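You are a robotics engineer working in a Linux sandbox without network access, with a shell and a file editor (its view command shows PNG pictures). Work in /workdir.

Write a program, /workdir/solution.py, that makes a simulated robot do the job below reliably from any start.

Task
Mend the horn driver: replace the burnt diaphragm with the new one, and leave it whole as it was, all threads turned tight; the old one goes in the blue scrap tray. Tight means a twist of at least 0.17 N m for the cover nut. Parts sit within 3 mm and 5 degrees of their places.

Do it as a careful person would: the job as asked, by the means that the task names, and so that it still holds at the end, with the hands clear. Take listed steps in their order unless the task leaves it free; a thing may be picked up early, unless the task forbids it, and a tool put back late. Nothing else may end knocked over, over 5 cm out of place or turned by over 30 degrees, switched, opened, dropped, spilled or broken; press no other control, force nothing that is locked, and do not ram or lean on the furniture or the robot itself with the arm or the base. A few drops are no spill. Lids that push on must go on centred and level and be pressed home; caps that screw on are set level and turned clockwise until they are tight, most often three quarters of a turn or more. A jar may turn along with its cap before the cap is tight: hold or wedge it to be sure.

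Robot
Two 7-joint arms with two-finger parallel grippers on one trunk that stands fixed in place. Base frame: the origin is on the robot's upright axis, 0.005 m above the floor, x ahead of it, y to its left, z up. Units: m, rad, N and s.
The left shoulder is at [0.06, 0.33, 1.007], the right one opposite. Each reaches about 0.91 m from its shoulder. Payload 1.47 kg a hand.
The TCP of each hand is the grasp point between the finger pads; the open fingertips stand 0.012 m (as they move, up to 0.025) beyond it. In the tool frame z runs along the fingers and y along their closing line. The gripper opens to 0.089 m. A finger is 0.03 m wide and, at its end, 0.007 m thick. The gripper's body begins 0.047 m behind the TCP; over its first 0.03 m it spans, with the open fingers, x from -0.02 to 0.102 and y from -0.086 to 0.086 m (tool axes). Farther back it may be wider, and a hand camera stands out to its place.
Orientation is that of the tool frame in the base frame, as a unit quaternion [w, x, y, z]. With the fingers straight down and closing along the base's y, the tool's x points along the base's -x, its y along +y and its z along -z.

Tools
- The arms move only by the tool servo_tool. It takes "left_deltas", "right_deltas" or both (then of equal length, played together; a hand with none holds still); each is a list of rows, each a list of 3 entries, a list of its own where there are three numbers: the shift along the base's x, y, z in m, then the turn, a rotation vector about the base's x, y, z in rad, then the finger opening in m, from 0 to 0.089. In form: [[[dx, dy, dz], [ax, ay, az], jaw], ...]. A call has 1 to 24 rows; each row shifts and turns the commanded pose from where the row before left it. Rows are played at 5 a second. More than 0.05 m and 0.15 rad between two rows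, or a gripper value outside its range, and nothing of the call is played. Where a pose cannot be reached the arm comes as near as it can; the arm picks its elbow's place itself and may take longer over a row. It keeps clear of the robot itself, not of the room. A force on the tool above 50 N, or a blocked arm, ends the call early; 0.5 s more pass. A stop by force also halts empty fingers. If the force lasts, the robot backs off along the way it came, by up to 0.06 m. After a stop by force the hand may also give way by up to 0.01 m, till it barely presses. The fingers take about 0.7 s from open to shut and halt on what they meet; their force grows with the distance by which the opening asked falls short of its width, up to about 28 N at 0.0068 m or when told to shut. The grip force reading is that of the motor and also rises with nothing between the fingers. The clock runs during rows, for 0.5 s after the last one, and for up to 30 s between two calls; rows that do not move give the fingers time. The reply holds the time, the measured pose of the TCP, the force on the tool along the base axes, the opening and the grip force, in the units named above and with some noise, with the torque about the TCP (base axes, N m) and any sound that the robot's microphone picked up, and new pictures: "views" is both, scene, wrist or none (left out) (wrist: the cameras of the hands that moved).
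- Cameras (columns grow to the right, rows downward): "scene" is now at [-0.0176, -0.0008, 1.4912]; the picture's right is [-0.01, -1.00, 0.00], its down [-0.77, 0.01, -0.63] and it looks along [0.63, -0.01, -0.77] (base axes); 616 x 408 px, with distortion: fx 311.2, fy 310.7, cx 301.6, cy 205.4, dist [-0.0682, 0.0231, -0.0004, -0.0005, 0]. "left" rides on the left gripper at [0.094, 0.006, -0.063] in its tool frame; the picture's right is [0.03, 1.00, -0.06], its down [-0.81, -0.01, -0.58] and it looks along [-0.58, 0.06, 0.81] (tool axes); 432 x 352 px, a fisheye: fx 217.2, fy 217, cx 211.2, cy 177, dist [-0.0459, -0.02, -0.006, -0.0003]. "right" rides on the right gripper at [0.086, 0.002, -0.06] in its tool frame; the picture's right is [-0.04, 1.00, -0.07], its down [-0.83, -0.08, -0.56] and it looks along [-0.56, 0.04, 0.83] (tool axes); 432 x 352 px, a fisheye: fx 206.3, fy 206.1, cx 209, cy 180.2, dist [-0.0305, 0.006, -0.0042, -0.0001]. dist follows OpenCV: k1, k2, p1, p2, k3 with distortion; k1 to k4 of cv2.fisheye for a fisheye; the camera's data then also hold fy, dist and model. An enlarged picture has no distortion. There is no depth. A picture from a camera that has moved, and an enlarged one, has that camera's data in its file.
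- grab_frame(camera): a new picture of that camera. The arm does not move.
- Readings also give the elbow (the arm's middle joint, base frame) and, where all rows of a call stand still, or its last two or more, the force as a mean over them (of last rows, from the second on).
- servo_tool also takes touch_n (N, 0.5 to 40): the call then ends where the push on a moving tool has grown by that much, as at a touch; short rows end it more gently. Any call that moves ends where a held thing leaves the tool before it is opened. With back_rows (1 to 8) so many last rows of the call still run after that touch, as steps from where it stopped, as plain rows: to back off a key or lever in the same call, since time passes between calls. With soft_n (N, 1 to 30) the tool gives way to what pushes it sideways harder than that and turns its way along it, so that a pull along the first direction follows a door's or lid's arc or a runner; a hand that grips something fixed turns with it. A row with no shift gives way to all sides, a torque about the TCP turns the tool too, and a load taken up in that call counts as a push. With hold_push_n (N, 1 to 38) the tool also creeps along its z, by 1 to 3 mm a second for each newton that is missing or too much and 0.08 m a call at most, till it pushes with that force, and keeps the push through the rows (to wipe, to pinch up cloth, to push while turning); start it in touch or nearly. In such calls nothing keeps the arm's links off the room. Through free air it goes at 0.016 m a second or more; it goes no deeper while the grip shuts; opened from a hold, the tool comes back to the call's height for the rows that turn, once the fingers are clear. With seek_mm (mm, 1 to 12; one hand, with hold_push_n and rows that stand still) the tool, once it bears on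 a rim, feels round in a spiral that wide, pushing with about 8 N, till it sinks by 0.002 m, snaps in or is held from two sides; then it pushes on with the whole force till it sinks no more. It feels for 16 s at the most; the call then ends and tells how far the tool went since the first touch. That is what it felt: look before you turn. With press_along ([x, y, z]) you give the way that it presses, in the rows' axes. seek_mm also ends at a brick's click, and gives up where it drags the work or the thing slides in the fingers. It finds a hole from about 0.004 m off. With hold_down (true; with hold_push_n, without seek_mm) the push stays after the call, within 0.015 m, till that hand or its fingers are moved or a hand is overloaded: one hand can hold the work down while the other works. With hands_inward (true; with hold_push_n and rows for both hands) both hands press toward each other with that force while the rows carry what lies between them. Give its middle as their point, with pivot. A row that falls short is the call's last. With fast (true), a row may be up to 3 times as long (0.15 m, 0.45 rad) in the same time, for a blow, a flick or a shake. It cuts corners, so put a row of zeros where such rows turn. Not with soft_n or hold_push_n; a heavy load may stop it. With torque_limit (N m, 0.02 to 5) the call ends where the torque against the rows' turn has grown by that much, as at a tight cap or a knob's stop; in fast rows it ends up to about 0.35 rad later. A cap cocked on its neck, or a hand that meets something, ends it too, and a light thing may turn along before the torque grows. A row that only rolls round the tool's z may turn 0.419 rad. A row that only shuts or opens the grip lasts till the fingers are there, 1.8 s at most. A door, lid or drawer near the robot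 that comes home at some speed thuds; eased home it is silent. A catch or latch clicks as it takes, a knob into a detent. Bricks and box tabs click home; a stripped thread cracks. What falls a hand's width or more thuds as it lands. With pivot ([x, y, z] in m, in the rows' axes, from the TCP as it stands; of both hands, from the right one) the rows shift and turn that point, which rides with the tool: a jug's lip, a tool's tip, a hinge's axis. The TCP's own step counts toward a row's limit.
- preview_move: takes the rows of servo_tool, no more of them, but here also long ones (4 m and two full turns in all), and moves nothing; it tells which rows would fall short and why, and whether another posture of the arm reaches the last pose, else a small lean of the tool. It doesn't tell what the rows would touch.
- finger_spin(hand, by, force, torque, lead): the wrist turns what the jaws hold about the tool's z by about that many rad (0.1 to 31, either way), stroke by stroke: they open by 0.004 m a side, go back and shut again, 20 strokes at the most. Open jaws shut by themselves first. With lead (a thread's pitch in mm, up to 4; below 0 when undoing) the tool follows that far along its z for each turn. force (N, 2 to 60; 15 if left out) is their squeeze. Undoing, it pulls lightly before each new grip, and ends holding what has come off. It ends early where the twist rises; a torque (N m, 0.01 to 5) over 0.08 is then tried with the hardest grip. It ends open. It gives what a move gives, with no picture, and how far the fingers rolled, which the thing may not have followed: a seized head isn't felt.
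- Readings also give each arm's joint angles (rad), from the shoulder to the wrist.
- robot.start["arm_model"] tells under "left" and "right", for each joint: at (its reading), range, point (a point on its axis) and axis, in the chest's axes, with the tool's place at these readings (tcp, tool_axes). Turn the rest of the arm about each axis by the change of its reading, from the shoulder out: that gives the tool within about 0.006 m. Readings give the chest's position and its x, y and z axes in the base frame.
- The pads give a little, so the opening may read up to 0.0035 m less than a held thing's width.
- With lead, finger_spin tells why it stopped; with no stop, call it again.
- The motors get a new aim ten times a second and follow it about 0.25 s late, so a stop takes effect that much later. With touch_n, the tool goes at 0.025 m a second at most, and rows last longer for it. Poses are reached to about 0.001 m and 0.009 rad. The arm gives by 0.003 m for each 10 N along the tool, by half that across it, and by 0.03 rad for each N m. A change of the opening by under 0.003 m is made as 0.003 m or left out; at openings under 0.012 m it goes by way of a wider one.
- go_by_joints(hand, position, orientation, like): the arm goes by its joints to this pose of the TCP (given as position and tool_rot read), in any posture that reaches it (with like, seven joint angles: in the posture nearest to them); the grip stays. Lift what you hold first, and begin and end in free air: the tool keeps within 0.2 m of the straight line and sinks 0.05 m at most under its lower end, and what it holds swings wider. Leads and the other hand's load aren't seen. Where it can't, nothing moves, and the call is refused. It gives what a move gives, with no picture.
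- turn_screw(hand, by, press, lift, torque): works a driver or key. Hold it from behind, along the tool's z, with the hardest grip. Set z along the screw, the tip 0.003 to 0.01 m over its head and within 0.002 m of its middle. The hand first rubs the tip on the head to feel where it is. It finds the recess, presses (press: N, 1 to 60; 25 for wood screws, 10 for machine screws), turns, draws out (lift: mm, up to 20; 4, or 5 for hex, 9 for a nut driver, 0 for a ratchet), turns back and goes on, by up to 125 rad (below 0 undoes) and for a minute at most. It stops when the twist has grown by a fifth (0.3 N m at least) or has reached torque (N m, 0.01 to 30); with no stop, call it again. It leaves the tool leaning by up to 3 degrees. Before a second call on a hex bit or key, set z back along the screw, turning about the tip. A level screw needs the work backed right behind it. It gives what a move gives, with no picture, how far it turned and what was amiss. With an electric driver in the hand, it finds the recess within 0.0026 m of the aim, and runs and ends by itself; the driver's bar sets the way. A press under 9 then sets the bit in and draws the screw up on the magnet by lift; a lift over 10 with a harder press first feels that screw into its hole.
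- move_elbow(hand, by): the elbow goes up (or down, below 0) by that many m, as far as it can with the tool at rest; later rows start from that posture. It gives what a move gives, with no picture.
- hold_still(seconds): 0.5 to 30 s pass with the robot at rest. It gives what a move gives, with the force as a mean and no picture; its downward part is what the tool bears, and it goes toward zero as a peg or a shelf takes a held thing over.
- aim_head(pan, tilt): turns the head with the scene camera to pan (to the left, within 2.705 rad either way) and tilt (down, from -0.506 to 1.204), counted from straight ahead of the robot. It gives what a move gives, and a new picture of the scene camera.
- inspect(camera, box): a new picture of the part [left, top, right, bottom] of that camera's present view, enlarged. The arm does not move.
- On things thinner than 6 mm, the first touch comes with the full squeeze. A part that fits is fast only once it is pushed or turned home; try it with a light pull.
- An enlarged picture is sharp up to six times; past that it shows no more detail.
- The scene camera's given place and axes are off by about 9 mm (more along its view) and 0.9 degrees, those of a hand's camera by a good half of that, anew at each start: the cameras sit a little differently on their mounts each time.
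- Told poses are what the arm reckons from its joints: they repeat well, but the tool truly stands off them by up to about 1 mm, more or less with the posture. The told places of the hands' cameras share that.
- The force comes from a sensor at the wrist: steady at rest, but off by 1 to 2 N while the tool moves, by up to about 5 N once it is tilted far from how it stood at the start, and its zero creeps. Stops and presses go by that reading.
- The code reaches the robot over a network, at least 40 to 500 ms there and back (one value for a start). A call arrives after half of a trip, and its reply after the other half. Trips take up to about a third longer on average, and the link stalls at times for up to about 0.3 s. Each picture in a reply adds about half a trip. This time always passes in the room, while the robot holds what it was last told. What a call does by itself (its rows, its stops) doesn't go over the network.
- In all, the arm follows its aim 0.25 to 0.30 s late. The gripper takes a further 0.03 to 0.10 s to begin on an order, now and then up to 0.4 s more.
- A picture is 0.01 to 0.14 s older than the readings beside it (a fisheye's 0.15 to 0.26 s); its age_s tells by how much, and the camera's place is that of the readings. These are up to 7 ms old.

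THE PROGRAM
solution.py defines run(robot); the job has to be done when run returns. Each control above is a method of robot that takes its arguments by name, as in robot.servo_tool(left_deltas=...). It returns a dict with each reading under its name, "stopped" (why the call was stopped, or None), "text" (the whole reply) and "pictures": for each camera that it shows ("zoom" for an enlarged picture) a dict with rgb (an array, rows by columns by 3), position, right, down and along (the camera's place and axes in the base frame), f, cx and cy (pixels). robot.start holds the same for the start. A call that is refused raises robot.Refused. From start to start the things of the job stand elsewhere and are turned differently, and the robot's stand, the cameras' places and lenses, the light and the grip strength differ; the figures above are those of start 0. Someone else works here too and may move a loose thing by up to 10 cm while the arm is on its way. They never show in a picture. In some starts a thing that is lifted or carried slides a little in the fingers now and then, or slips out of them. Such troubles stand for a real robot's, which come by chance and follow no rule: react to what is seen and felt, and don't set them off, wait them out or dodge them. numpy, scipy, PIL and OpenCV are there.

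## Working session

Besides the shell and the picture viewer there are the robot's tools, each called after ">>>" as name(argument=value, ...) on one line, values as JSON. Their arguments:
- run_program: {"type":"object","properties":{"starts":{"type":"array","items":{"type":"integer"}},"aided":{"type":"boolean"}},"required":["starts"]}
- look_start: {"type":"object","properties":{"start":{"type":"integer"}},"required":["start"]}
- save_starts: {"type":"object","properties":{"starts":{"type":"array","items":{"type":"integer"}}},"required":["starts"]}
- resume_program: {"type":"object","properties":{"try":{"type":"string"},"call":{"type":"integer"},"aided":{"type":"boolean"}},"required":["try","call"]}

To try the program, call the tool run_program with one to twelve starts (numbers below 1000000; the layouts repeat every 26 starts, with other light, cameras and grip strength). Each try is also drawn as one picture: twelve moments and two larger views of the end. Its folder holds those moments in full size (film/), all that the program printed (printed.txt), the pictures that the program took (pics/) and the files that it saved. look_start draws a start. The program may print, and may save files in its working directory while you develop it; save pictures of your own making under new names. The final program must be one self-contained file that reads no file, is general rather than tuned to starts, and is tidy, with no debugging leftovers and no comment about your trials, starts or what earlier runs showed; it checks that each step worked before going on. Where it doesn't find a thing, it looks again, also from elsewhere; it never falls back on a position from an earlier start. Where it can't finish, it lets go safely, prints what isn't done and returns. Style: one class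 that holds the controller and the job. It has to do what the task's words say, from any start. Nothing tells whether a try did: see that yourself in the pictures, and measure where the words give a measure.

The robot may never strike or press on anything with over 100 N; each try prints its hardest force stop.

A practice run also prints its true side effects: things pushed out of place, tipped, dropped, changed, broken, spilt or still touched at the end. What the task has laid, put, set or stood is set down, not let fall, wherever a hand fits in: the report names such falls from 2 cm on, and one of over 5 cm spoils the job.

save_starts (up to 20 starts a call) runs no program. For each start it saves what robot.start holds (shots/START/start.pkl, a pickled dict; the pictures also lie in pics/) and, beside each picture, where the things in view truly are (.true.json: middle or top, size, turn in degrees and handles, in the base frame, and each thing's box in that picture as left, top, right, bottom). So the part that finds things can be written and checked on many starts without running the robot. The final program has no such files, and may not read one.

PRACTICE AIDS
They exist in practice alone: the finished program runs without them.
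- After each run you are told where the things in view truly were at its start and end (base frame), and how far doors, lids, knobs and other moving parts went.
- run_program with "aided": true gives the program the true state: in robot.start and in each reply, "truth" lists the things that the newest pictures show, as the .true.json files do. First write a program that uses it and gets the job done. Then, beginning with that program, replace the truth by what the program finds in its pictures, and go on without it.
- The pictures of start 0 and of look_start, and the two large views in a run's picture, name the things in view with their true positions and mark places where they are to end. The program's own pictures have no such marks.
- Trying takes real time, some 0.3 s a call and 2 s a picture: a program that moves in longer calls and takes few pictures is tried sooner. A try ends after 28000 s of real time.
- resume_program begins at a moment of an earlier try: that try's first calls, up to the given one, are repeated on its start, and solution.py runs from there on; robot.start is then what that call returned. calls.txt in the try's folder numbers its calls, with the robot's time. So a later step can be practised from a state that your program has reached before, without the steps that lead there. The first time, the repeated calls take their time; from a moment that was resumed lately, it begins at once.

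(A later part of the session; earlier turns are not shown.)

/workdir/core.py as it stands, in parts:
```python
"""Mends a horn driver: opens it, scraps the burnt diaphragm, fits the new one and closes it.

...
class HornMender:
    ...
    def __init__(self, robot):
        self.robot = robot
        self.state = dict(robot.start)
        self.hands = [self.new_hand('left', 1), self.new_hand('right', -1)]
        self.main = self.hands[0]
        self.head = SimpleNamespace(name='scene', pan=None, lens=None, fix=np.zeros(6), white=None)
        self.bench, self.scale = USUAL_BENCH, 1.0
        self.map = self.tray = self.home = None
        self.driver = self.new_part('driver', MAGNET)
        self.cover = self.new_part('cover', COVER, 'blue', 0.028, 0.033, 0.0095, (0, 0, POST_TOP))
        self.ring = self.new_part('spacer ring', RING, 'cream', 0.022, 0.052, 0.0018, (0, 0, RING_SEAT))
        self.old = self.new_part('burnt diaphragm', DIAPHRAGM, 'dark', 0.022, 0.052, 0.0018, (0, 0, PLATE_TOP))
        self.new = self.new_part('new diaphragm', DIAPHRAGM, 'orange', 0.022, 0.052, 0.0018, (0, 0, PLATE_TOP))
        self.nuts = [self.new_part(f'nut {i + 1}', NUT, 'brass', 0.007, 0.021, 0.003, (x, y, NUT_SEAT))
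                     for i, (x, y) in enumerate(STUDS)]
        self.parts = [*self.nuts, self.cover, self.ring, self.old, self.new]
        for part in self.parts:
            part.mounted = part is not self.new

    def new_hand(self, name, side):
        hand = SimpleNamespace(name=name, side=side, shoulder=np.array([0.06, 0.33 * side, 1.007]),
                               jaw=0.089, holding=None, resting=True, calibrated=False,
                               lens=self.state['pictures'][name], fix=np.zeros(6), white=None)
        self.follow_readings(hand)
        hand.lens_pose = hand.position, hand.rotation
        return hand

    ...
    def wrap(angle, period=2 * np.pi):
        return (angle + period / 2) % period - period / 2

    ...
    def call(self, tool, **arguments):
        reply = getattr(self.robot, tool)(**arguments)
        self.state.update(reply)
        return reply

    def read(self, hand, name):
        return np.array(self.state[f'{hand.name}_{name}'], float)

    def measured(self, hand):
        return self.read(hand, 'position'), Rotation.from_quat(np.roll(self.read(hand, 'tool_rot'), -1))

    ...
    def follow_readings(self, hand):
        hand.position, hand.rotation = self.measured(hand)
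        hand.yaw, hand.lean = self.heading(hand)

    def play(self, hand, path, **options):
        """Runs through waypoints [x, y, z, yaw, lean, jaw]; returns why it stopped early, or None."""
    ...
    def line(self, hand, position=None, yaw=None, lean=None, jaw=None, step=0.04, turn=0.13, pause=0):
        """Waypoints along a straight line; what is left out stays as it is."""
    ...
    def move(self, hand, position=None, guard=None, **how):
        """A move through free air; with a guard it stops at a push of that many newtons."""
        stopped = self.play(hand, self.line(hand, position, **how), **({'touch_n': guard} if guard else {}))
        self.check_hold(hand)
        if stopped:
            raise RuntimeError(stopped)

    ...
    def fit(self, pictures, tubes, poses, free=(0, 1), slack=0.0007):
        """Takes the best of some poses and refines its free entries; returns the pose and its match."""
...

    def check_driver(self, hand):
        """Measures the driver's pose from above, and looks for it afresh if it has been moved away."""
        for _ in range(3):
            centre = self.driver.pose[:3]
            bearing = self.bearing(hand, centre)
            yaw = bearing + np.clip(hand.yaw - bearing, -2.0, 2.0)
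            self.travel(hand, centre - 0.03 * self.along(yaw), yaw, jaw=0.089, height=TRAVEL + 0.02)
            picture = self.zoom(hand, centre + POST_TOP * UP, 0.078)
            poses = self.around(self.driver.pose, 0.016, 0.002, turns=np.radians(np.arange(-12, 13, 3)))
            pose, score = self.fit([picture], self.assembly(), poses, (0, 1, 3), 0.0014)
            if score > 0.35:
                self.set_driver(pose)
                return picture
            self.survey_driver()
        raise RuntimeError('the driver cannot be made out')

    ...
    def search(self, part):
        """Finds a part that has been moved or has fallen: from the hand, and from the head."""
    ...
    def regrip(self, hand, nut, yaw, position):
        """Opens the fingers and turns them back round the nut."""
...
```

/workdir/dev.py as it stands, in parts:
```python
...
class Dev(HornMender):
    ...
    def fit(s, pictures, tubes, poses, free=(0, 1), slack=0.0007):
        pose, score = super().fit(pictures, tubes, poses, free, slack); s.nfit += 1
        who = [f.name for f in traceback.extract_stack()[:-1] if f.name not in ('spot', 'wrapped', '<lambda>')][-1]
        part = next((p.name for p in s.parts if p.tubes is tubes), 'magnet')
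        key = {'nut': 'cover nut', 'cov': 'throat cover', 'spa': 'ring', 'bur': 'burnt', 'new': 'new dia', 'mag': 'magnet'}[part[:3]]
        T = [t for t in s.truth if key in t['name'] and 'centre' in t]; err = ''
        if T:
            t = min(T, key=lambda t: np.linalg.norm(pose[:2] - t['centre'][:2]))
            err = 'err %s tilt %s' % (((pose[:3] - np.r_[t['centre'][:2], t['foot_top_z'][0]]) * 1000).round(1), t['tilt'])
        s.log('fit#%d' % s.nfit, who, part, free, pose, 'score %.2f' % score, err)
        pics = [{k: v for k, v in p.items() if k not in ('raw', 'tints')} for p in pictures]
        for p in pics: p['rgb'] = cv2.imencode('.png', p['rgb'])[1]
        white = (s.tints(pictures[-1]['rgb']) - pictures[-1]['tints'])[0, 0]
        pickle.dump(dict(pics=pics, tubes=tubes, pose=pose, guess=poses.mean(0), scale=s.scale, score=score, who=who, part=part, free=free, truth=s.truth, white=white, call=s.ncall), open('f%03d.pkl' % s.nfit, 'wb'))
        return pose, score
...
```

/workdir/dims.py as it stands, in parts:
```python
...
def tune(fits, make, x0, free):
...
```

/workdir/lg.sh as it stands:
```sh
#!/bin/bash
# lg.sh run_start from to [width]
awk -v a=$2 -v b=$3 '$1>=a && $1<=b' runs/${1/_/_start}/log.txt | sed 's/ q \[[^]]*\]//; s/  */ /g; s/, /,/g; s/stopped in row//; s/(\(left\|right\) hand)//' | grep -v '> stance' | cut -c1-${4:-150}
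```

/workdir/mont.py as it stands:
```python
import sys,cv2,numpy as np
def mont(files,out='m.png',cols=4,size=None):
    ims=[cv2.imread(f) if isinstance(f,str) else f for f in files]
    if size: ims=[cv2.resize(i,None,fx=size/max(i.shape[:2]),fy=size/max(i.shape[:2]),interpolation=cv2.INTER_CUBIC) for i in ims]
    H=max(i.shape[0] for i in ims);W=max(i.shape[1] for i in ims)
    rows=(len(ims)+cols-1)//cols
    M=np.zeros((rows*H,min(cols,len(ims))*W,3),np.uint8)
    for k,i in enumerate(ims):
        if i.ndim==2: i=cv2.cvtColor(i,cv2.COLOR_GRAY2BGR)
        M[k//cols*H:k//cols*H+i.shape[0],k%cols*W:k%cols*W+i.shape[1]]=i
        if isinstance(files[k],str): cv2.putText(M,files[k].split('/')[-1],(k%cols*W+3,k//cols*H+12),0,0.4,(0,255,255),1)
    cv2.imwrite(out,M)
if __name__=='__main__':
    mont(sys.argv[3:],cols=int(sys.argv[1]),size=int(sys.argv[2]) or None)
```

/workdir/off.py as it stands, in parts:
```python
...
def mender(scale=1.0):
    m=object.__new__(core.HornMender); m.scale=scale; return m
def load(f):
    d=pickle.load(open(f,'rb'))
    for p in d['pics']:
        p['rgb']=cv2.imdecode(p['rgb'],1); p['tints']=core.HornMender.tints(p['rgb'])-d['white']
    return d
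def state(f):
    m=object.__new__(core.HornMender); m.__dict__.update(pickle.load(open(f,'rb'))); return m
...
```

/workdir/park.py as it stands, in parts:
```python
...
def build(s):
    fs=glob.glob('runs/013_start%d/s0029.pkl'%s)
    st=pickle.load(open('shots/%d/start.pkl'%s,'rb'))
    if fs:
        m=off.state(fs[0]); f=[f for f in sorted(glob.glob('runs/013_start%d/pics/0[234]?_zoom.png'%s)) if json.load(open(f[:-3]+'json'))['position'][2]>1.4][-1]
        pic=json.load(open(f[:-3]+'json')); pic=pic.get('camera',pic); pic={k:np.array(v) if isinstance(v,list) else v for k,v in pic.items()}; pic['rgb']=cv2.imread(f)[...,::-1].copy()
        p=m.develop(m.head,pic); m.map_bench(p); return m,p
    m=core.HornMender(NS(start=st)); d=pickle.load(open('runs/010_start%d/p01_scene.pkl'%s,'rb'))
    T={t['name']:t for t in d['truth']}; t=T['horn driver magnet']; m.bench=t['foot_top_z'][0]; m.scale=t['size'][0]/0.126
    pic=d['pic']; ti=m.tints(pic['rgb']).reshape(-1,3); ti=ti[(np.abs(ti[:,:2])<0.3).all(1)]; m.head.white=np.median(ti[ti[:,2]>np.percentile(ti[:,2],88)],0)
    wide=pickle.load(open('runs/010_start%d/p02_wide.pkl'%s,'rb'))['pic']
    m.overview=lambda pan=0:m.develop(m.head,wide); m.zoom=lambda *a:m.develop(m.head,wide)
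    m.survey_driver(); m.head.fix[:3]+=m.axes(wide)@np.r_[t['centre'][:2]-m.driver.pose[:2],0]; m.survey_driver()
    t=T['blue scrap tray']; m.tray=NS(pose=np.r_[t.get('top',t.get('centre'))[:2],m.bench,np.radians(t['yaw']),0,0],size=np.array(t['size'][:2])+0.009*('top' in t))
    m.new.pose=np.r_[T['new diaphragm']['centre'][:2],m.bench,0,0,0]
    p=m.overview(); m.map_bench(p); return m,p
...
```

View /workdir/m.png

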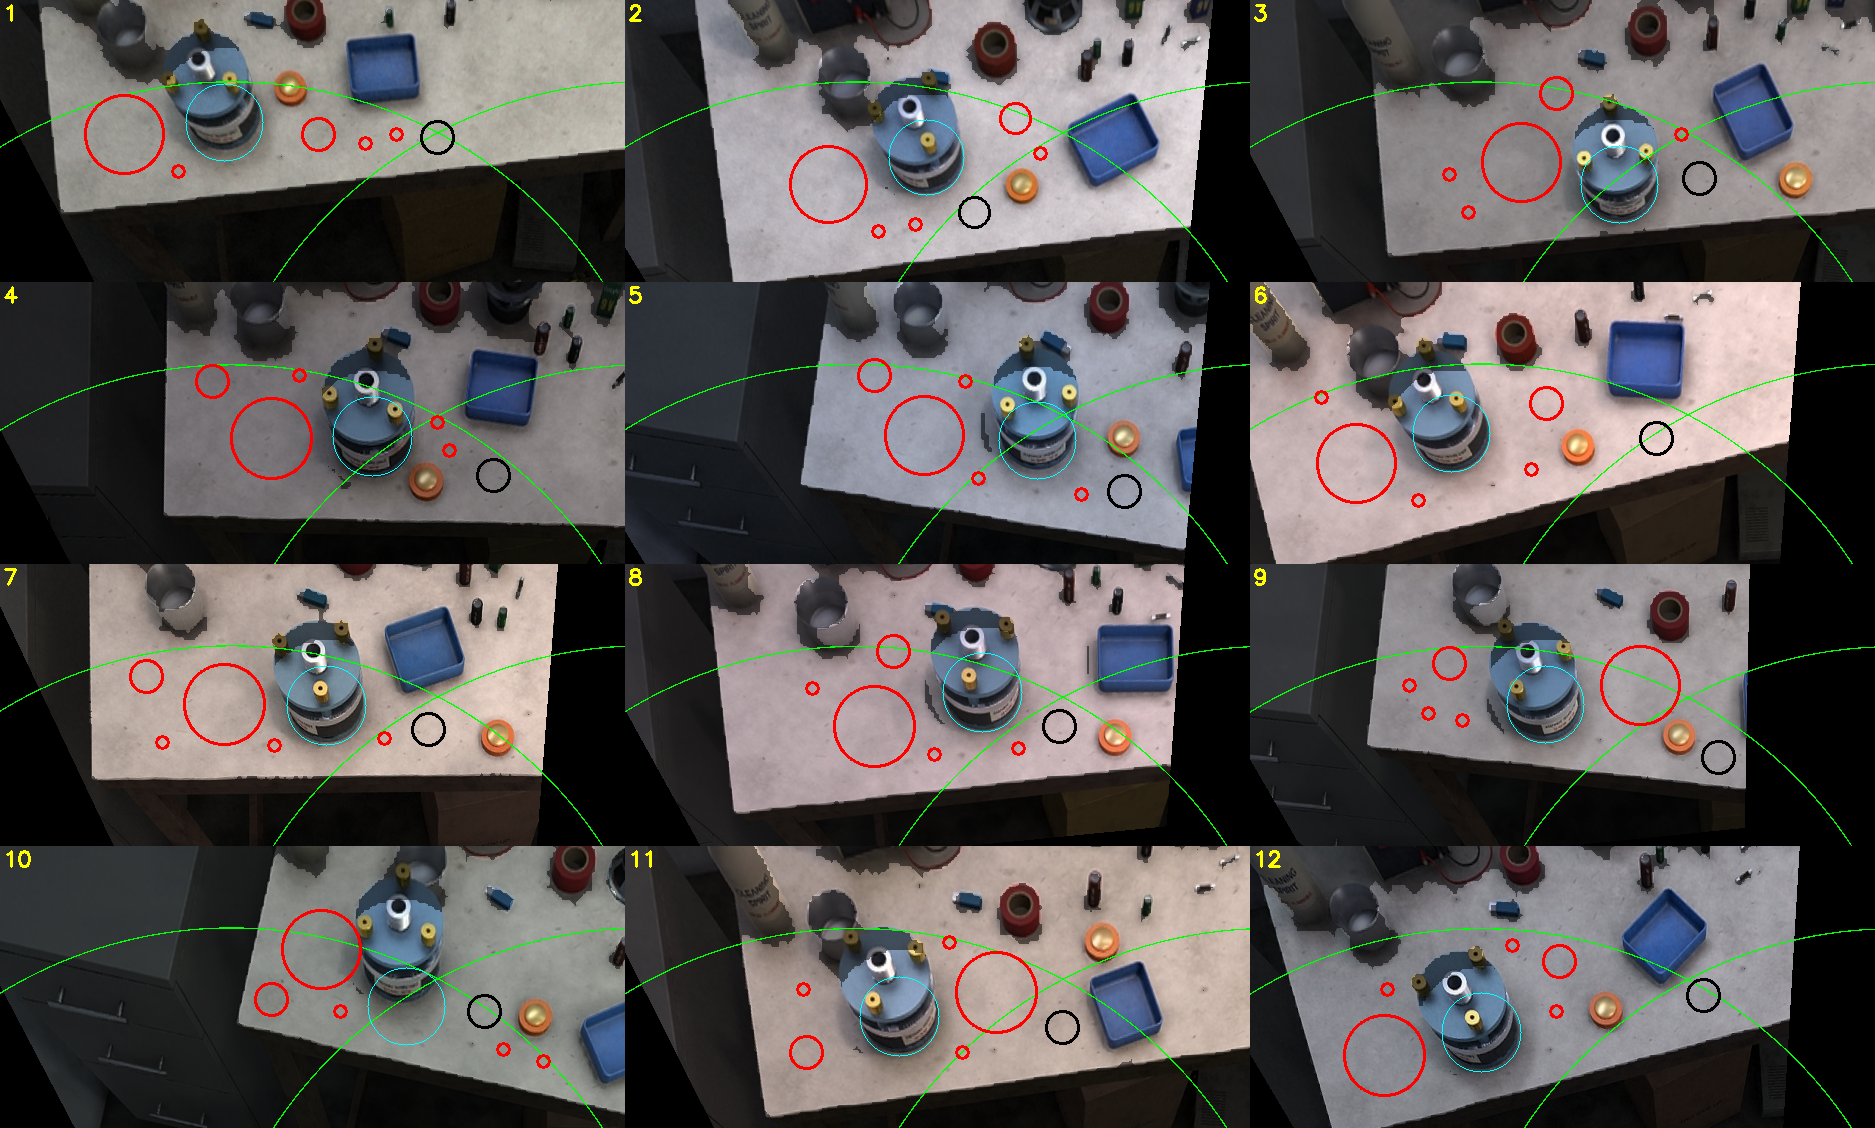

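```bash
cd /workdir && cat dims.py; grep -h "fit#" runs/013_start*/log.txt | grep "new dia" | grep -v "survey\|from_head" | sed 's/  */ /g' | cut -c1-170; grep -l "sight_held new" runs/013*/log.txt; python3 off.py 3 600 013_0:44,45,46
```

```text
from off import *
from scipy.optimize import least_squares
# joint fit of one shape's dimensions over saved fits; each fit keeps its own free pose entries
def tune(fits, make, x0, free):
    x=np.array(x0,float); B=np.eye(6)[list(free)]*0.001
    poses=[d['pose'].copy() for d in fits]
    for span in (0.0015,0.001,0.0006,0.0005):
        A=[];b=[]
        for i,d in enumerate(fits):
            m=mender(d['scale']); T=np.array(make(x))*0.001
            poses[i]=m.fit(d['pics'],T,poses[i][None],free)[0]; pose=poses[i]; J=[];r=[]
            for p in d['pics']:
                eye_out=m.outline
                f=m.nearest_edges(p,T,pose,span); cl=dict(zip(f.__code__.co_freevars,[c.cell_contents for c in f.__closure__]))
                P=cl['points']; n=cl['normals']; w=cl['weights']/cl['width']
                def shift(T2):
                    Q=P.copy(); done=np.zeros(len(P),bool)
                    for t,t2 in zip(T*m.scale,T2*m.scale):
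                        rad=np.hypot(P[:,0]-t[0],P[:,1]-t[1])
                        for k in (4,5):
                            on=~done&(abs(rad-t[k])<1e-7)&(P[:,2]>t[2]-1e-7)&(P[:,2]<t[3]+1e-7)&(t[k]>0); done|=on
                            if on.any():
                                Q[on,:2]=t2[:2]+(P[on,:2]-t[:2])*t2[k]/t[k]; Q[on,2]=np.interp(P[on,2],[t[2],t[3]+1e-9],t2[2:4])
                    return w*((m.project(p,m.frame(pose).apply(Q)+pose[:3])-cl['pixels'])*n).sum(1)
                r0=f(pose); Jx=np.array([shift(np.array(make(x+0.01*e))*0.001)/0.01 for e in np.eye(len(x))]).T
                Jp=np.array([(f(pose+0.01*e)-r0)/0.01 for e in B]).T; ww=1/np.sqrt(1+(r0/0.3)**2)
                J.append(np.c_[Jx,Jp]*ww[:,None]); r.append(r0*ww)
            J=np.vstack(J); r=np.concatenate(r); Jp=J[:,len(x):]; N=np.eye(len(r))-Jp@np.linalg.pinv(Jp)
            A.append(N@J[:,:len(x)]); b.append(N@r)
        A=np.vstack(A+[0.3*np.eye(len(x))]); x=x-np.linalg.lstsq(A,np.concatenate(b+[0*x]),rcond=None)[0]
    return x,poses
def calfits(run,k):
    st=state(sorted(glob.glob(run+'/s*.pkl'))[3]); D=[d for d in map(load,sorted(glob.glob(run+'/f0[0-2]*.pkl'))) if d['who']=='calibrate' and d['part']==k][:5]
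    part=[p for p in st.parts if p.name==k][0]
    return dict(pics=[st.corrected(d['pics'][0],st.main.fix) for d in D],pose=part.pose,scale=st.scale)
if __name__=='__main__':
  for run in sys.argv[1:]:
    F=[calfits(run,'nut %d'%i) for i in (1,2,3)]
    x,P=tune(F,lambda x:[(0,0,x[0],16.5,x[1],0),(0,0,16.5,16.5,0,x[2])],[4.8,10.3,3.15],(0,1,2)); print(run,F[0]['scale'],'nut',x,[(p-f['pose'])[:3]*1000 for p,f in zip(P,F)])
    F=[calfits(run,'cover')]
    x,P=tune(F,lambda x:[(0,0,x[4],x[0],x[1],0),(0,0,x[0],25,x[2],0),(0,0,25,25,0,x[3])],[5.5,63,16.5,10,0],(0,1,2)); print('cover',x,(P[0]-F[0]['pose'])[:3]*1000)
 210 494.6 fit#44 sight new diaphragm (0, 1) [0.6354 0.0115 0.7544 0. 0. 0. ] score 0.91 err [ 0.4 -1.5 -0.6] tilt 0
 219 508.7 fit#45 sight_held new diaphragm (0, 1, 2, 4, 5) [ 0.6013 0.2207 0.8361 -0.1244 0.0028 0.0239] score 0.77 err [-1.7 1.7 -2.9] tilt 0
 233 525.9 fit#46 check_seated new diaphragm (0, 1, 4, 5) [ 0.6037 0.2199 0.7984 -0.8107 -0.0331 -0.0296] score 0.82 err [-0.3 -0.1 -0.6] tilt 0
 337 837.2 fit#61 sight new diaphragm (0, 1) [0.7567 0.23 0.7523 0. 0. 0. ] score 0.89 err [ 0.7 -0. -0.7] tilt 0
 345 855.4 fit#62 sight_held new diaphragm (0, 1, 2, 4, 5) [ 0.7131 0.3412 0.8368 1.0876 -0.0042 -0.008 ] score 0.70 err [-1.9 0.2 -2.2] tilt 0
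 345 855.4 fit#63 sight_held new diaphragm (0, 1) [0.716 0.3403 0.8388 1.0876 0. 0. ] score 0.68 err [ 1. -0.7 -0.2] tilt 0
 359 879.9 fit#64 check_seated new diaphragm (0, 1, 4, 5) [ 0.7166 0.342 0.7967 -0.0356 -0.0113 -0.0474] score 0.84 err [ 0.6 -0. -0.3] tilt 0
 281 593.6 fit#63 sight new diaphragm (0, 1) [ 0.6267 -0.1535 0.7542 0. 0. 0. ] score 0.65 err [-0.3 -0.5 1.2] tilt 0
 295 620.5 fit#64 sight new diaphragm (0, 1) [ 0.6264 -0.0599 0.7542 0.2618 0. 0. ] score 0.79 err [-0.6 0.1 1.2] tilt 0
 301 631.3 fit#66 sight new diaphragm (0, 1) [ 0.6269 -0.0596 0.7542 0.2618 0. 0. ] score 0.87 err [-0.1 0.4 1.2] tilt 0
 309 645.6 fit#67 sight_held new diaphragm (0, 1, 2, 4, 5) [ 0.642 0.0509 0.8367 -0.2344 0.008 0.0098] score 0.75 err [-2. -2.1 -1.3] tilt 0
 323 664.9 fit#68 check_seated new diaphragm (0, 1, 4, 5) [ 0.6466 0.053 0.7982 0.2892 0.0055 -0.0173] score 0.88 err [ 0.6 -1. 0.2] tilt 0
 183 428.9 fit#43 sight new diaphragm (0, 1) [ 0.7304 -0.0544 0.7637 0. 0. 0. ] score 0.81 err [ 0.4 0.6 -0.3] tilt 0
runs/013_start0/log.txt
runs/013_start1/log.txt
runs/013_start10/log.txt
```

View /workdir/m.png

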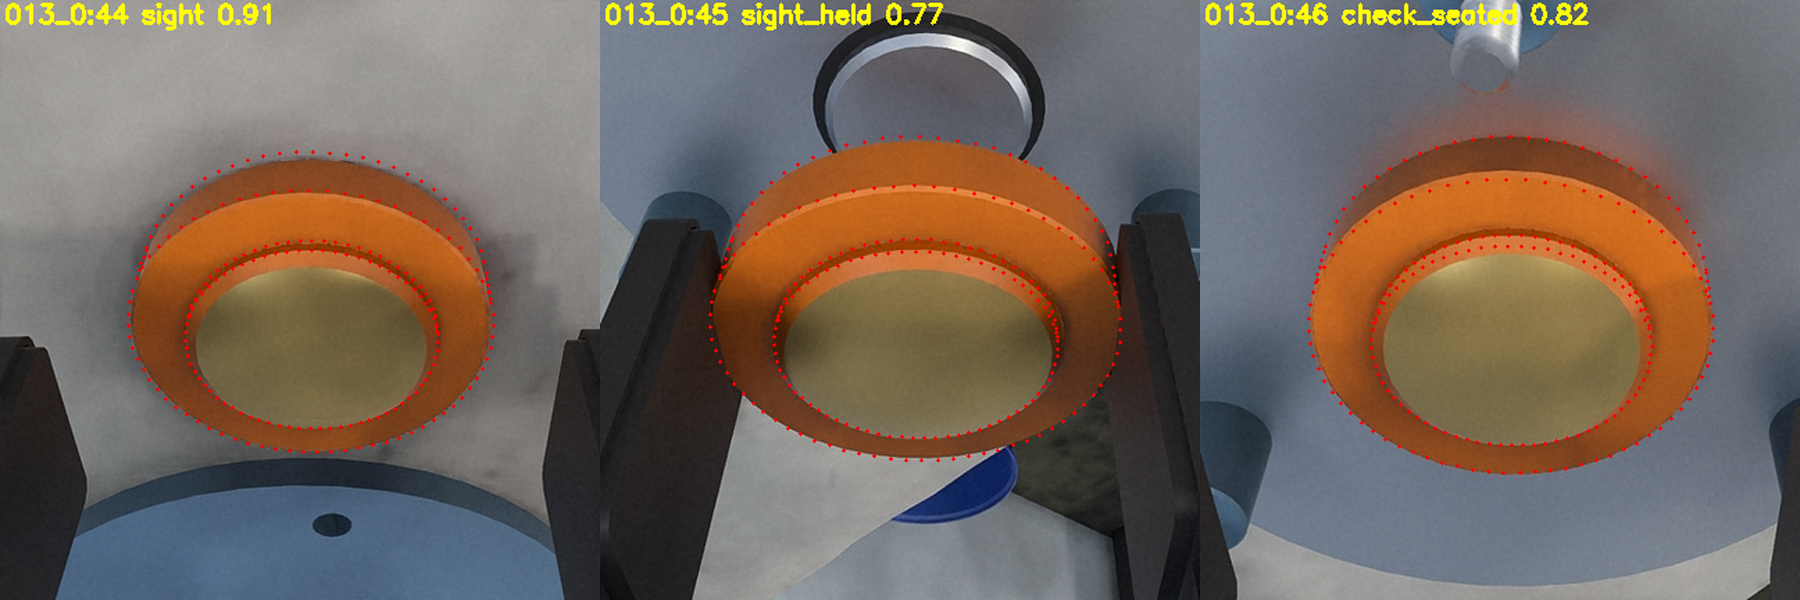

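```bash
cd /workdir && cat > dims2.py <<'EOF'
from dims import *
key={'new diaphragm':'new dia','burnt diaphragm':'burnt','spacer ring':'ring','magnet':'magnet','cover':'throat cover'}
ALL=[]
for f in sorted(glob.glob('runs/%s_start*/f*.pkl'%sys.argv[1])):
    d=pickle.load(open(f,'rb'))
    if d['who'] in('sight','check_seated','check_driver') and d['score']>0.55 and d['part'] in key: d=load(f); d['f']=f; d['pose'][4:]=0; ALL.append(d)
def tr(d): return [t for t in d['truth'] if key[d['part']] in t['name'] and 'centre' in t][0]
def report(F,P,T):
    E=[]
    for d,p in zip(F,P):
        t=tr(d); v=d['pics'][0]['position']-p[:3]; h=np.linalg.norm(v[:2]); e=p[:2]-t['centre'][:2]
        m=mender(d['scale']); q,s=m.fit(d['pics'],T,p[None],(0,1,2,4,5))
        E.append([e@v[:2]/h*1000,(p[2]-t['foot_top_z'][0])*1000,h/v[2],(q[2]-p[2])*1000,np.hypot(*q[4:]),s])
    E=np.array(E); print(len(E),'toward cam, dz, slope, free dz, tilt, score\n',E.mean(0),E.std(0))
for names in (('new diaphragm',),('burnt diaphragm',)):
    F=[d for d in ALL if d['part'] in names]
    mk=lambda x:[(0,0,x[0],x[1],x[2],0),(0,0,x[1],11,x[3],0)]
    x,P=tune(F,mk,[1.4,9,25.7,17.6],(0,1)); print(names,x); report(F,P,np.array(mk(x))*.001)
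F=[d for d in ALL if d['part']=='spacer ring']; mk=lambda x:[(0,0,x[0],6.5,x[1],x[2])]
x,P=tune(F,mk,[0,26,18.5],(0,1)); print('ring',x); report(F,P,np.array(mk(x))*.001)
F=[d for d in ALL if d['part']=='cover' and tr(d)['tilt']==0]; U=np.array(core.STUDS)/0.0517
mk=lambda x:[(0,0,x[6],x[0],x[1],0),(0,0,x[0],25,x[2],0),(0,0,25,25,0,x[3])]+[(a*x[4],b*x[4],x[0],x[0],0,x[5]) for a,b in U]
x,P=tune(F,mk,[6,63,16.5,10.3,51.7,3.6,0],(0,1)); print('cover',x); report(F,P,np.array(mk(x))*.001)
for d in ALL:
    if d['part']=='magnet' and len(d['tubes'])<11: d['tubes']=d['tubes'][:7]
F=[d for d in ALL if d['part']=='magnet' and len(d['tubes'])==7]
mk=lambda x:[(0,0,x[0],x[1],x[2],0)]+[(a*51.7,b*51.7,x[1],x[3],x[4],0) for a,b in U]+[(a*51.7,b*51.7,x[3],x[5],x[6],0) for a,b in U]
x,P=tune(F,mk,[35,44,63,59.8,7,76.2,2.9],(0,1)); print('magnet',x); report(F,P,np.array(mk(x))*.001)
for s in (0,1,10):
    d=[d for d in ALL if '_start%d/'%s in d['f'] and d['part']=='spacer ring'][-1]; print(d['scale'],[(t['name'],t['foot_top_z'],t['size'][0]) for t in d['truth'] if 'centre' in t and 'nut' not in t['name']])
EOF
python3 dims2.py 013; ./lg.sh 013_0 330 350 130 | grep -v stance; grep -h "< tighten\|< lower_onto\|fasten nut" runs/013_start*/log.txt | cut -c1-170
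```

```text
('new diaphragm',) [ 1.449   9.1927 25.5097 17.6338]
9 toward cam, dz, slope, free dz, tilt, score
 [ 0.6209  0.1344  0.7676 -0.0056  0.0031  0.9274] [0.4736 0.7959 0.1487 0.3115 0.0017 0.0223]
('burnt diaphragm',) [ 1.6173  9.2341 25.586  17.6298]
15 toward cam, dz, slope, free dz, tilt, score
 [ 0.3451 -0.054   0.7459  0.1259  0.0034  0.8374] [0.4691 0.6844 0.089  0.4951 0.0013 0.0395]
ring [ 0.8963 25.8148 18.5246]
18 toward cam, dz, slope, free dz, tilt, score
 [ 0.0004  0.1247  0.84   -0.02    0.0044  0.9303] [0.3569 0.6657 0.0732 0.2982 0.0019 0.0527]
cover [ 5.8613 63.1042 16.5417 10.3624 51.6735  3.4688  0.2481]
24 toward cam, dz, slope, free dz, tilt, score
 [ 0.1545 -0.1973  0.7644  0.0033  0.0023  0.7339] [0.4066 0.5524 0.0468 0.19   0.0009 0.0553]
magnet [34.2146 44.0926 62.7197 59.5432  7.5631 75.9771  2.7806]
27 toward cam, dz, slope, free dz, tilt, score
 [-0.2434  0.0398  0.2838 -0.0075  0.0056  0.7574] [0.4845 0.3494 0.0146 0.2844 0.0042 0.0292]
 330 693.4 . l 14 {'torque_limit': 0.12} [0.6383,0.1821,0.8498] F [-1.4,-2.8,-0.1] M [0.01,0.05,0.02] w 0.0206 28.3 
 331 697.3 . l 16 {} [0.639,0.1843,0.8502] F [0.0,-0.1,-0.1] M [0.02,0.03,0.01] w 0.0308 0.1 
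 332 701.7 . l 14 {'torque_limit': 0.12} [0.6377,0.1817,0.8492] F [-0.8,-2.9,0.0] M [0.05,0.05,0.03] w 0.0206 27.5 
 333 705.7 . l 16 {} [0.6389,0.1843,0.849] F [-0.1,0.1,-0.1] M [-0.01,0.02,0.01] w 0.0308 0.1 
 334 709.2 . l 14 {'torque_limit': 0.12} [0.6377,0.182,0.8481] F [-0.1,-3.0,0.1] M [0.01,0.01,0.02] w 0.0196 27.9 
 335 713.2 . l 16 {} [0.6391,0.1846,0.8485] F [0.2,0.0,-0.1] M [0.01,0.06,0.02] w 0.0308 0.1 
 336 716.1 . l 14 {'torque_limit': 0.12} [0.6382,0.1826,0.8483] F [0.4,-0.3,0.1] M [-0.12,0.13,-0.06] w 0.0196 27.9  9 : the torqu
 337 718.9 . l 11 {} [0.6388,0.184,0.8486] F [0.3,0.0,0.0] M [0.01,0.07,0.01] w 0.0308 0.0 
 337 718.9 > tighten left
 338 720.2 . l 3 {} [0.6381,0.1834,0.8485] F [-2.5,-1.2,0.8] M [-0.04,0.08,-0.04] w 0.0206 27.4 
 339 721.4 . l 3 {} [0.6384,0.1832,0.8485] F [-2.2,-1.8,0.7] M [-0.08,0.13,0.02] w 0.0203 27.8 
 340 722.6 . l 3 {} [0.6386,0.183,0.8485] F [-2.1,-1.8,0.8] M [-0.1,0.13,0.0] w 0.0203 27.8 
 341 723.8 . l 3 {} [0.6387,0.1829,0.8487] F [-2.3,-2.1,0.6] M [-0.02,0.03,-0.08] w 0.0199 27.8 
 342 724.9 . l 3 {} [0.6388,0.1827,0.8487] F [-1.9,-1.8,0.6] M [0.05,0.05,-0.08] w 0.0199 28.0 
 343 726.1 . l 3 {} [0.6388,0.1826,0.8487] F [-1.6,-2.6,0.4] M [-0.06,0.09,0.07] w 0.0196 28.1 
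 344 727.3 . l 3 {} [0.6387,0.1829,0.8487] F [-1.5,-2.6,0.5] M [-0.06,0.17,0.13] w 0.0196 28.4 
 345 728.4 . l 3 {} [0.6388,0.1828,0.8487] F [-1.9,-3.1,0.4] M [0.01,-0.02,0.16] w 0.0196 27.7 
 346 729.6 . l 3 {} [0.6388,0.1829,0.8487] F [-2.5,-3.3,0.8] M [0.05,-0.02,0.11] w 0.0196 27.6 
 347 730.8 . l 3 {} [0.6388,0.183,0.8487] F [1.1,-2.7,0.1] M [0.0,0.13,0.2] w 0.0196 27.8 
 348 732.0 . l 3 {} [0.6388,0.183,0.8486] F [-0.8,-2.4,0.0] M [-0.05,-0.02,0.23] w 0.0196 28.5 
 349 733.1 . l 3 {} [0.6388,0.1831,0.8486] F [-3.1,-2.4,1.3] M [0.0,0.0,0.25] w 0.0196 28.2 
 350 734.3 . l 3 {} [0.6388,0.1831,0.8486] F [-0.7,-2.8,0.4] M [-0.06,-0.04,0.31] w 0.0196 27.7 
 350 734.3 < tighten True
 230  523.4  < lower_onto_seat 0.0014789208234168294
 255  559.5  < lower_onto_seat -8.334193150161262e-06
 284  599.8  < lower_onto_seat -0.00021048661883038555
 319  649.2  < lower_onto_seat 0.0056894236049314095
 350  734.3  < tighten True
 353  737.0  fit#64 fasten nut 1 (2,) [ 0.6403  0.1825  0.8199 -0.8014  0.      0.    ] score 0.38 err [ 1.3 -0.5 -0.1] tilt 0
 375  768.3  < lower_onto_seat 0.005492228946845867
 397  841.7  < tighten True
 400  844.2  fit#69 fasten nut 2 (2,) [ 0.6188  0.2698  0.8196 -0.8164  0.      0.    ] score 0.94 err [-0.2 -0.2 -0.4] tilt 0
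 422  880.5  < lower_onto_seat 0.006090318974848685
 457  968.5  < tighten False
 477  993.5  < tighten False
 497 1018.6  < tighten False
 517 1043.5  < tighten False
 537 1068.5  < tighten False
 557 1093.6  < tighten False
 563 1102.2  < tighten True
 566 1104.8  fit#74 fasten nut 3 (2,) [ 0.5536  0.2086  0.8217 -0.8192  0.      0.    ] score 0.94 err [ 0.6 -0.4  1.7] tilt 0
 356  876.4  < lower_onto_seat 0.00026343874928747013
 384  928.2  < lower_onto_seat -2.5396276204014967e-05
 320  662.1  < lower_onto_seat -0.0005659226170147136
 350  708.4  < lower_onto_seat 0.0002011685996612389Traceback (most recent call last):
  File "/workdir/dims2.py", line 30, in <module>
    d=[d for d in ALL if '_start%d/'%s in d['f'] and d['part']=='spacer ring'][-1]; print(d['scale'],[(t['name'],t['foot_top_z'],t['size'][0]) for t in d['truth'] if 'centre' in t and 'nut' not in t['name']])
                                                                                                                 ~^^^^^^^^^^^^^^
KeyError: 'foot_top_z'
```

```bash
cd /workdir && cat > tw.sh <<'EOF'
#!/bin/bash
# tw.sh run from to : z, Fz, Mz, width
./lg.sh $1 $2 $3 400 | python3 -c "
import sys,re
for l in sys.stdin:
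    m=re.search(r'^ *(\d+) .* \. . (\d+) (\{.*\}) \[.*?,.*?,(.*?)\] F \[(.*?)\] M \[.*?,.*?,(.*?)\] w (\S+) (\S+)(.*)',l)
    if not m:
        if '< tighten' in l or '=====' in l or 'SETBACK' in l or '< lower' in l: print('\n'+l.strip()[:100])
        continue
    if 'torque' in m[3]: print('\n[%s z%s F%s M%s%s]'%(m[1],m[4],m[5],m[6],m[9][:4]),end=' ')
    elif float(m[8])>5 and m[3]=='{}': print(m[6],end=' ')
"
EOF
chmod +x tw.sh; ./tw.sh 013_0 375 566; sed -n '/^ *35[0-3] /p' runs/013_start0/log.txt | grep NOTE; tail -5 runs/013_start0/printed.txt; python3 off.py 3 500 013_0:64,69,74
```

```text
375 768.3 < lower_onto_seat 0.005492228946845867

[376 z0.8532 F-0.8,1.9,0.4 M0.01 ] 
[378 z0.8519 F-2.6,1.2,0.1 M0.03 ] 
[380 z0.8508 F-2.8,1.1,0.2 M0.02 ] 
[382 z0.8513 F-5.3,-0.5,2.2 M0.04 ] 
[384 z0.85 F-0.2,1.6,0.4 M0.0 ] 
[386 z0.8489 F-0.5,1.9,0.3 M0.04 ] 
[388 z0.8482 F0.1,1.6,0.4 M0.03 ] 
[390 z0.8478 F-0.3,2.3,0.5 M0.0 ] 
[392 z0.8476 F2.4,-0.4,0.5 M0.0  8 ] 0.03 0.19 0.25 0.27 
397 841.7 < tighten True

400 844.2 ===== tighten nut 3
0.02 0.01 0.02 0.02 0.02 0.02 
422 880.5 < lower_onto_seat 0.006090318974848685

[423 z0.8542 F-1.7,-1.7,0.7 M0.03 ] 
[425 z0.8539 F1.3,-3.0,0.4 M0.01 ] 
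[427 z0.8533 F0.6,-2.2,0.3 M-0.01 ] 
[429 z0.8518 F0.5,-2.6,0.3 M0.03 ] 
[431 z0.851 F-2.0,-1.3,1.1 M0.02 ] 
[433 z0.8505 F0.9,-2.3,0.4 M0.0 ] 
[435 z0.8493 F-2.1,-1.4,1.2 M0.03 ] 
[437 z0.8488 F0.9,-2.4,0.3 M0.03 ] 
[439 z0.8485 F-1.6,0.3,0.5 M-0.14  8 ] 0.0 0.19 0.16 0.2 0.16 0.13 0.14 0.09 0.05 0.02 0.02 -0.02 -0.04 -0.02 -0.04 0.13 0.13 
457 968.5 < tighten False

[459 z0.849 F-0.3,-0.3,0.4 M0.07  3 ] 0.04 0.18 0.16 0.12 0.15 0.19 0.13 0.07 0.12 0.04 -0.01 0.01 -0.07 -0.09 -0.06 0.01 0.16 
477 993.5 < tighten False

[479 z0.8484 F0.8,-0.1,0.5 M0.03  3 ] 0.17 0.2 0.19 0.13 0.14 0.15 0.1 0.11 0.1 0.07 0.0 -0.01 -0.01 -0.01 -0.07 -0.15 0.03 
497 1018.6 < tighten False

[499 z0.8484 F0.5,-0.2,0.5 M0.05  2 ] 0.05 0.18 0.2 0.16 0.15 0.13 0.09 0.1 0.12 0.07 0.04 0.07 -0.03 -0.08 -0.05 -0.07 0.02 
517 1043.5 < tighten False

[519 z0.8484 F0.6,0.5,0.5 M0.05  3 ] 0.05 0.26 0.26 0.16 0.2 0.13 0.12 0.08 0.17 0.13 0.09 0.06 0.02 0.04 0.03 -0.01 -0.06 
537 1068.5 < tighten False

[539 z0.8485 F0.2,0.1,0.6 M0.1  2 ] 0.13 0.2 0.16 0.23 0.24 0.16 0.19 0.13 0.18 0.08 0.09 0.08 0.04 0.02 0.02 -0.03 -0.01 
557 1093.6 < tighten False

[559 z0.8486 F-0.3,0.6,0.6 M-0.02  2 ] 0.07 0.21 0.28 
563 1102.2 < tighten True

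566 1104.8 ===== put the driver back in its place

566 1104.8 ===== clear the hands
The horn driver is mended.
```

View /workdir/m.png

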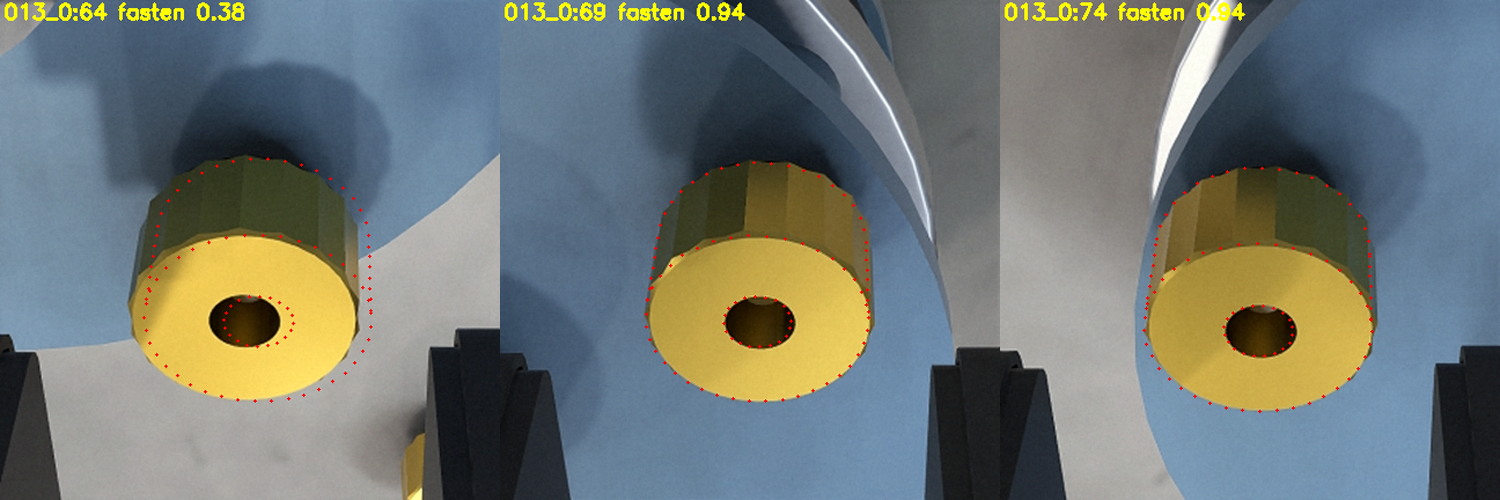

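```bash
cd /workdir && cat > exp1.py <<'EOF'

import pickle
def run(robot):
    s = object.__new__(HornMender); s.__dict__.update(pickle.load(open('/workdir/runs/013_start0/s0400.pkl', 'rb'))); s.robot = robot
    s.state.update(robot.start); h = s.main; s.follow_readings(h); h.lean = 0.0; h.jaw = 0.0308
    nut = s.nuts[2]; pos = h.position.copy(); y0 = h.yaw - 1.0
    def test(d, limit, turn, rows):
        s.regrip(h, nut, y0, pos); s.move(h, jaw=0.0, pause=2); m0 = s.read(h, 'moment')[2]
        st = s.play(h, s.line(h, yaw=h.yaw + d * turn * rows * 0.999, turn=turn), torque_limit=limit)
        print(d, 'limit', limit, 'turn', turn, 'm0', m0, 'end', s.read(h, 'moment')[2], 'w', s.read(h, 'width'), 'by %.2f' % (h.yaw - y0), (st or '')[:170], [l for l in s.state['text'].split('\n') if 'heard' in l])
    test(1, 0.12, 0.02, 20)
    for turn in (0.03, 0.1):
        for limit in (0.2, 0.25, 0.3, 0.36):
            test(-1, limit, turn, 20 if turn < 0.05 else 10)
    for limit in (0.15, 0.2, 0.25, 0.3):
        test(1, limit, 0.02, 20)
    s.regrip(h, nut, y0, pos)
    o = s.call('finger_spin', hand=h.name, by=6.0, force=28, torque=0.24, lead=1.0); print(o['text'][:60], o['stopped'], [l for l in o['text'].split('\n') if not l.startswith(('left', 'right', 'chest', 'head'))])
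EOF
cat core.py exp1.py > solution.py; sed -n '438,442p' runs/013_start0/calls.txt | cut -c1-150
```

```text
438 943.3 s servo_tool
439 945.7 s servo_tool
440 948.3 s servo_tool
441 949.7 s servo_tool
442 950.9 s servo_tool
```

>>> resume_program(try="013_start0", call=440)

```text
start 0: the program ran to its end; ended at 1052 s after 41 calls; force stops 0; side effects: none; picture: runs/014_start0/film.png
truly, at the start (base frame, m): horn driver magnet middle [0.604, 0.22, 0.794], turned -137.0 degrees; new diaphragm middle [0.635, 0.013, 0.762], turned -174.0 degrees; throat cover middle [0.603, 0.22, 0.827], turned -137.0 degrees; cover nut middle [0.639, 0.182, 0.829], turned -137.0 degrees; cover nut middle [0.619, 0.269, 0.829], turned -137.0 degrees; cover nut middle [0.553, 0.208, 0.829], turned -34.0 degrees; blue scrap tray top [0.648, -0.153, 0.759], turned -106.0 degrees; spirit bottle cap middle [0.812, 0.396, 0.885], turned -111.0 degrees; cleaning spirit bottle middle [0.812, 0.396, 0.822], turned -111.0 degrees; steel dish middle [0.753, 0.267, 0.771], turned -36.0 degrees; blue scrap tray middle [0.648, -0.153, 0.767], turned -106.0 degrees
truly, at the end (base frame, m): horn driver magnet middle [0.604, 0.221, 0.794], turned -137.0 degrees; new diaphragm middle [0.604, 0.221, 0.806], turned 178.0 degrees; throat cover middle [0.604, 0.221, 0.827], turned -137.0 degrees; cover nut middle [0.639, 0.183, 0.829], turned 172.0 degrees; cover nut middle [0.619, 0.27, 0.829], turned 66.0 degrees; cover nut middle [0.553, 0.209, 0.829], turned -72.0 degrees; burnt diaphragm middle [0.648, -0.152, 0.766], turned -121.0 degrees; blue scrap tray top [0.648, -0.153, 0.759], turned -106.0 degrees; steel dish middle [0.753, 0.267, 0.771], turned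 -36.0 degrees; blue memory stick middle [0.767, 0.157, 0.759], turned -18.0 degrees; insulating tape middle [0.798, 0.071, 0.764], turned 113.0 degrees; supply volts knob middle [0.855, 0.246, 0.808], turned to -135.0 degrees (shut -135.0, open 135.0); brown capacitor middle [0.739, -0.031, 0.772], turned -43.0 degrees; red fan lead middle [0.856, 0.192, 0.758]; supply power switch middle [0.853, 0.306, 0.811], turned to -11.0 degrees (shut -11.0, open 11.0); cleaning spirit bottle middle [0.812, 0.396, 0.822], turned -111.0 degrees
truly, parts that move: supply volts knob turns from -135 (shut) to 135 (open) degrees: -135 at the start, -135 to -135 on the way, -135 at the end; supply power switch turns from -11 (shut) to 11 (open) degrees: -11 at the start, -11 to -11 on the way, -11 at the end; red iron switch turns from -11 (shut) to 11 (open) degrees: -11 at the start, -11 to -11 on the way, -11 at the end
1 limit 0.12 turn 0.02 m0 -0.04 end 0.16 w 0.0213 by 0.02 stopped in row 3 (left hand): the torque grew by the amount asked; the commanded pose is now the measured one []
-1 limit 0.2 turn 0.03 m0 -0.01 end -0.11 w 0.0196 by -0.39 stopped in row 14 (left hand): the torque grew by the amount asked; the commanded pose is now the measured one []
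-1 limit 0.25 turn 0.03 m0 0.05 end 0.01 w 0.0196 by -0.43 stopped in row 15 (left hand): the torque grew by the amount asked; the commanded pose is now the measured one []
-1 limit 0.3 turn 0.03 m0 0.06 end 0.02 w 0.0196 by -0.47 stopped in row 17 (left hand): the torque grew by the amount asked; the commanded pose is now the measured one []
-1 limit 0.36 turn 0.03 m0 0.07 end 0.12 w 0.0199 by -0.58 stopped in row 20 (left hand): the torque grew by the amount asked; the commanded pose is now the measured one []
-1 limit 0.2 turn 0.1 m0 -0.01 end -0.11 w 0.0196 by -0.55 stopped in row 7 (left hand): the torque grew by the amount asked; the commanded pose is now the measured one []
-1 limit 0.25 turn 0.1 m0 0.04 end -0.05 w 0.0196 by -0.57 stopped in row 8 (left hand): the torque grew by the amount asked; the commanded pose is now the measured one []
-1 limit 0.3 turn 0.1 m0 0.02 end 0.07 w 0.0196 by -0.60 stopped in row 8 (left hand): the torque grew by the amount asked; the commanded pose is now the measured one []
-1 limit 0.36 turn 0.1 m0 0.07 end 0.11 w 0.0206 by -1.00  []
1 limit 0.15 turn 0.02 m0 0.04 end 0.16 w 0.0196 by 0.22 stopped in row 13 (left hand): the torque grew by the amount asked; the commanded pose is now the measured one []
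1 limit 0.2 turn 0.02 m0 0.01 end 0.04 w 0.0196 by 0.24 stopped in row 13 (left hand): the torque grew by the amount asked; the commanded pose is now the measured one []
1 limit 0.25 turn 0.02 m0 0.0 end 0.12 w 0.0196 by 0.26 stopped in row 14 (left hand): the torque grew by the amount asked; the commanded pose is now the measured one []
1 limit 0.3 turn 0.02 m0 0.09 end -0.03 w 0.0196 by 0.28 stopped in row 15 (left hand): the torque grew by the amount asked; the commanded pose is now the measured one []
clock: 1051.7
left_position: [0.5534, 0.2105, 0.8483]
left_t the twist at the wrist rose to the torque asked for ['clock: 1051.7', 'fingers rolled: 0.768', 'strokes: 2', 'stopped: the twist at the wrist rose to the torque asked for']
```

```bash
cd /workdir && cat > exp1.py <<'EOF'

import pickle
def run(robot):
    s = object.__new__(HornMender); s.__dict__.update(pickle.load(open('/workdir/runs/013_start0/s0400.pkl', 'rb'))); s.robot = robot
    s.state.update(robot.start); h = s.main; s.follow_readings(h); h.lean = 0.0; h.jaw = 0.0308
    nut = s.nuts[2]; pos = h.position.copy(); y0 = h.yaw - 1.0
    def show(tag=''):
        M = s.read(h, 'moment')[2]; w = s.read(h, 'width'); x = s.measured(h)[1].apply([1, 0, 0])
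        T = s.call('grab_frame', camera='left')['truth']
        t = min([t for t in T if t['name'] == 'cover nut'], key=lambda t: np.linalg.norm(t['centre'][:2] - pos[:2]))
        print('%s h%.0f n%.0f M%.2f w%.1f |' % (tag, np.degrees(s.wrap(np.arctan2(x[1], x[0]) - y0)), t['yaw'], M, w * 1000), end='')
    for d, n in ((-1, 14), (-1, 14), (1, 18), (-1, 20)):
        s.regrip(h, nut, y0, pos); show('\nopen'); s.move(h, jaw=0.0, pause=2); show('shut')
        for k in range(n):
            s.move(h, yaw=h.yaw + d * 0.05, pause=0); show()
    s.regrip(h, nut, y0, pos); show('\nopen')
EOF
cat core.py exp1.py > solution.py
```

```text
(no output)
```

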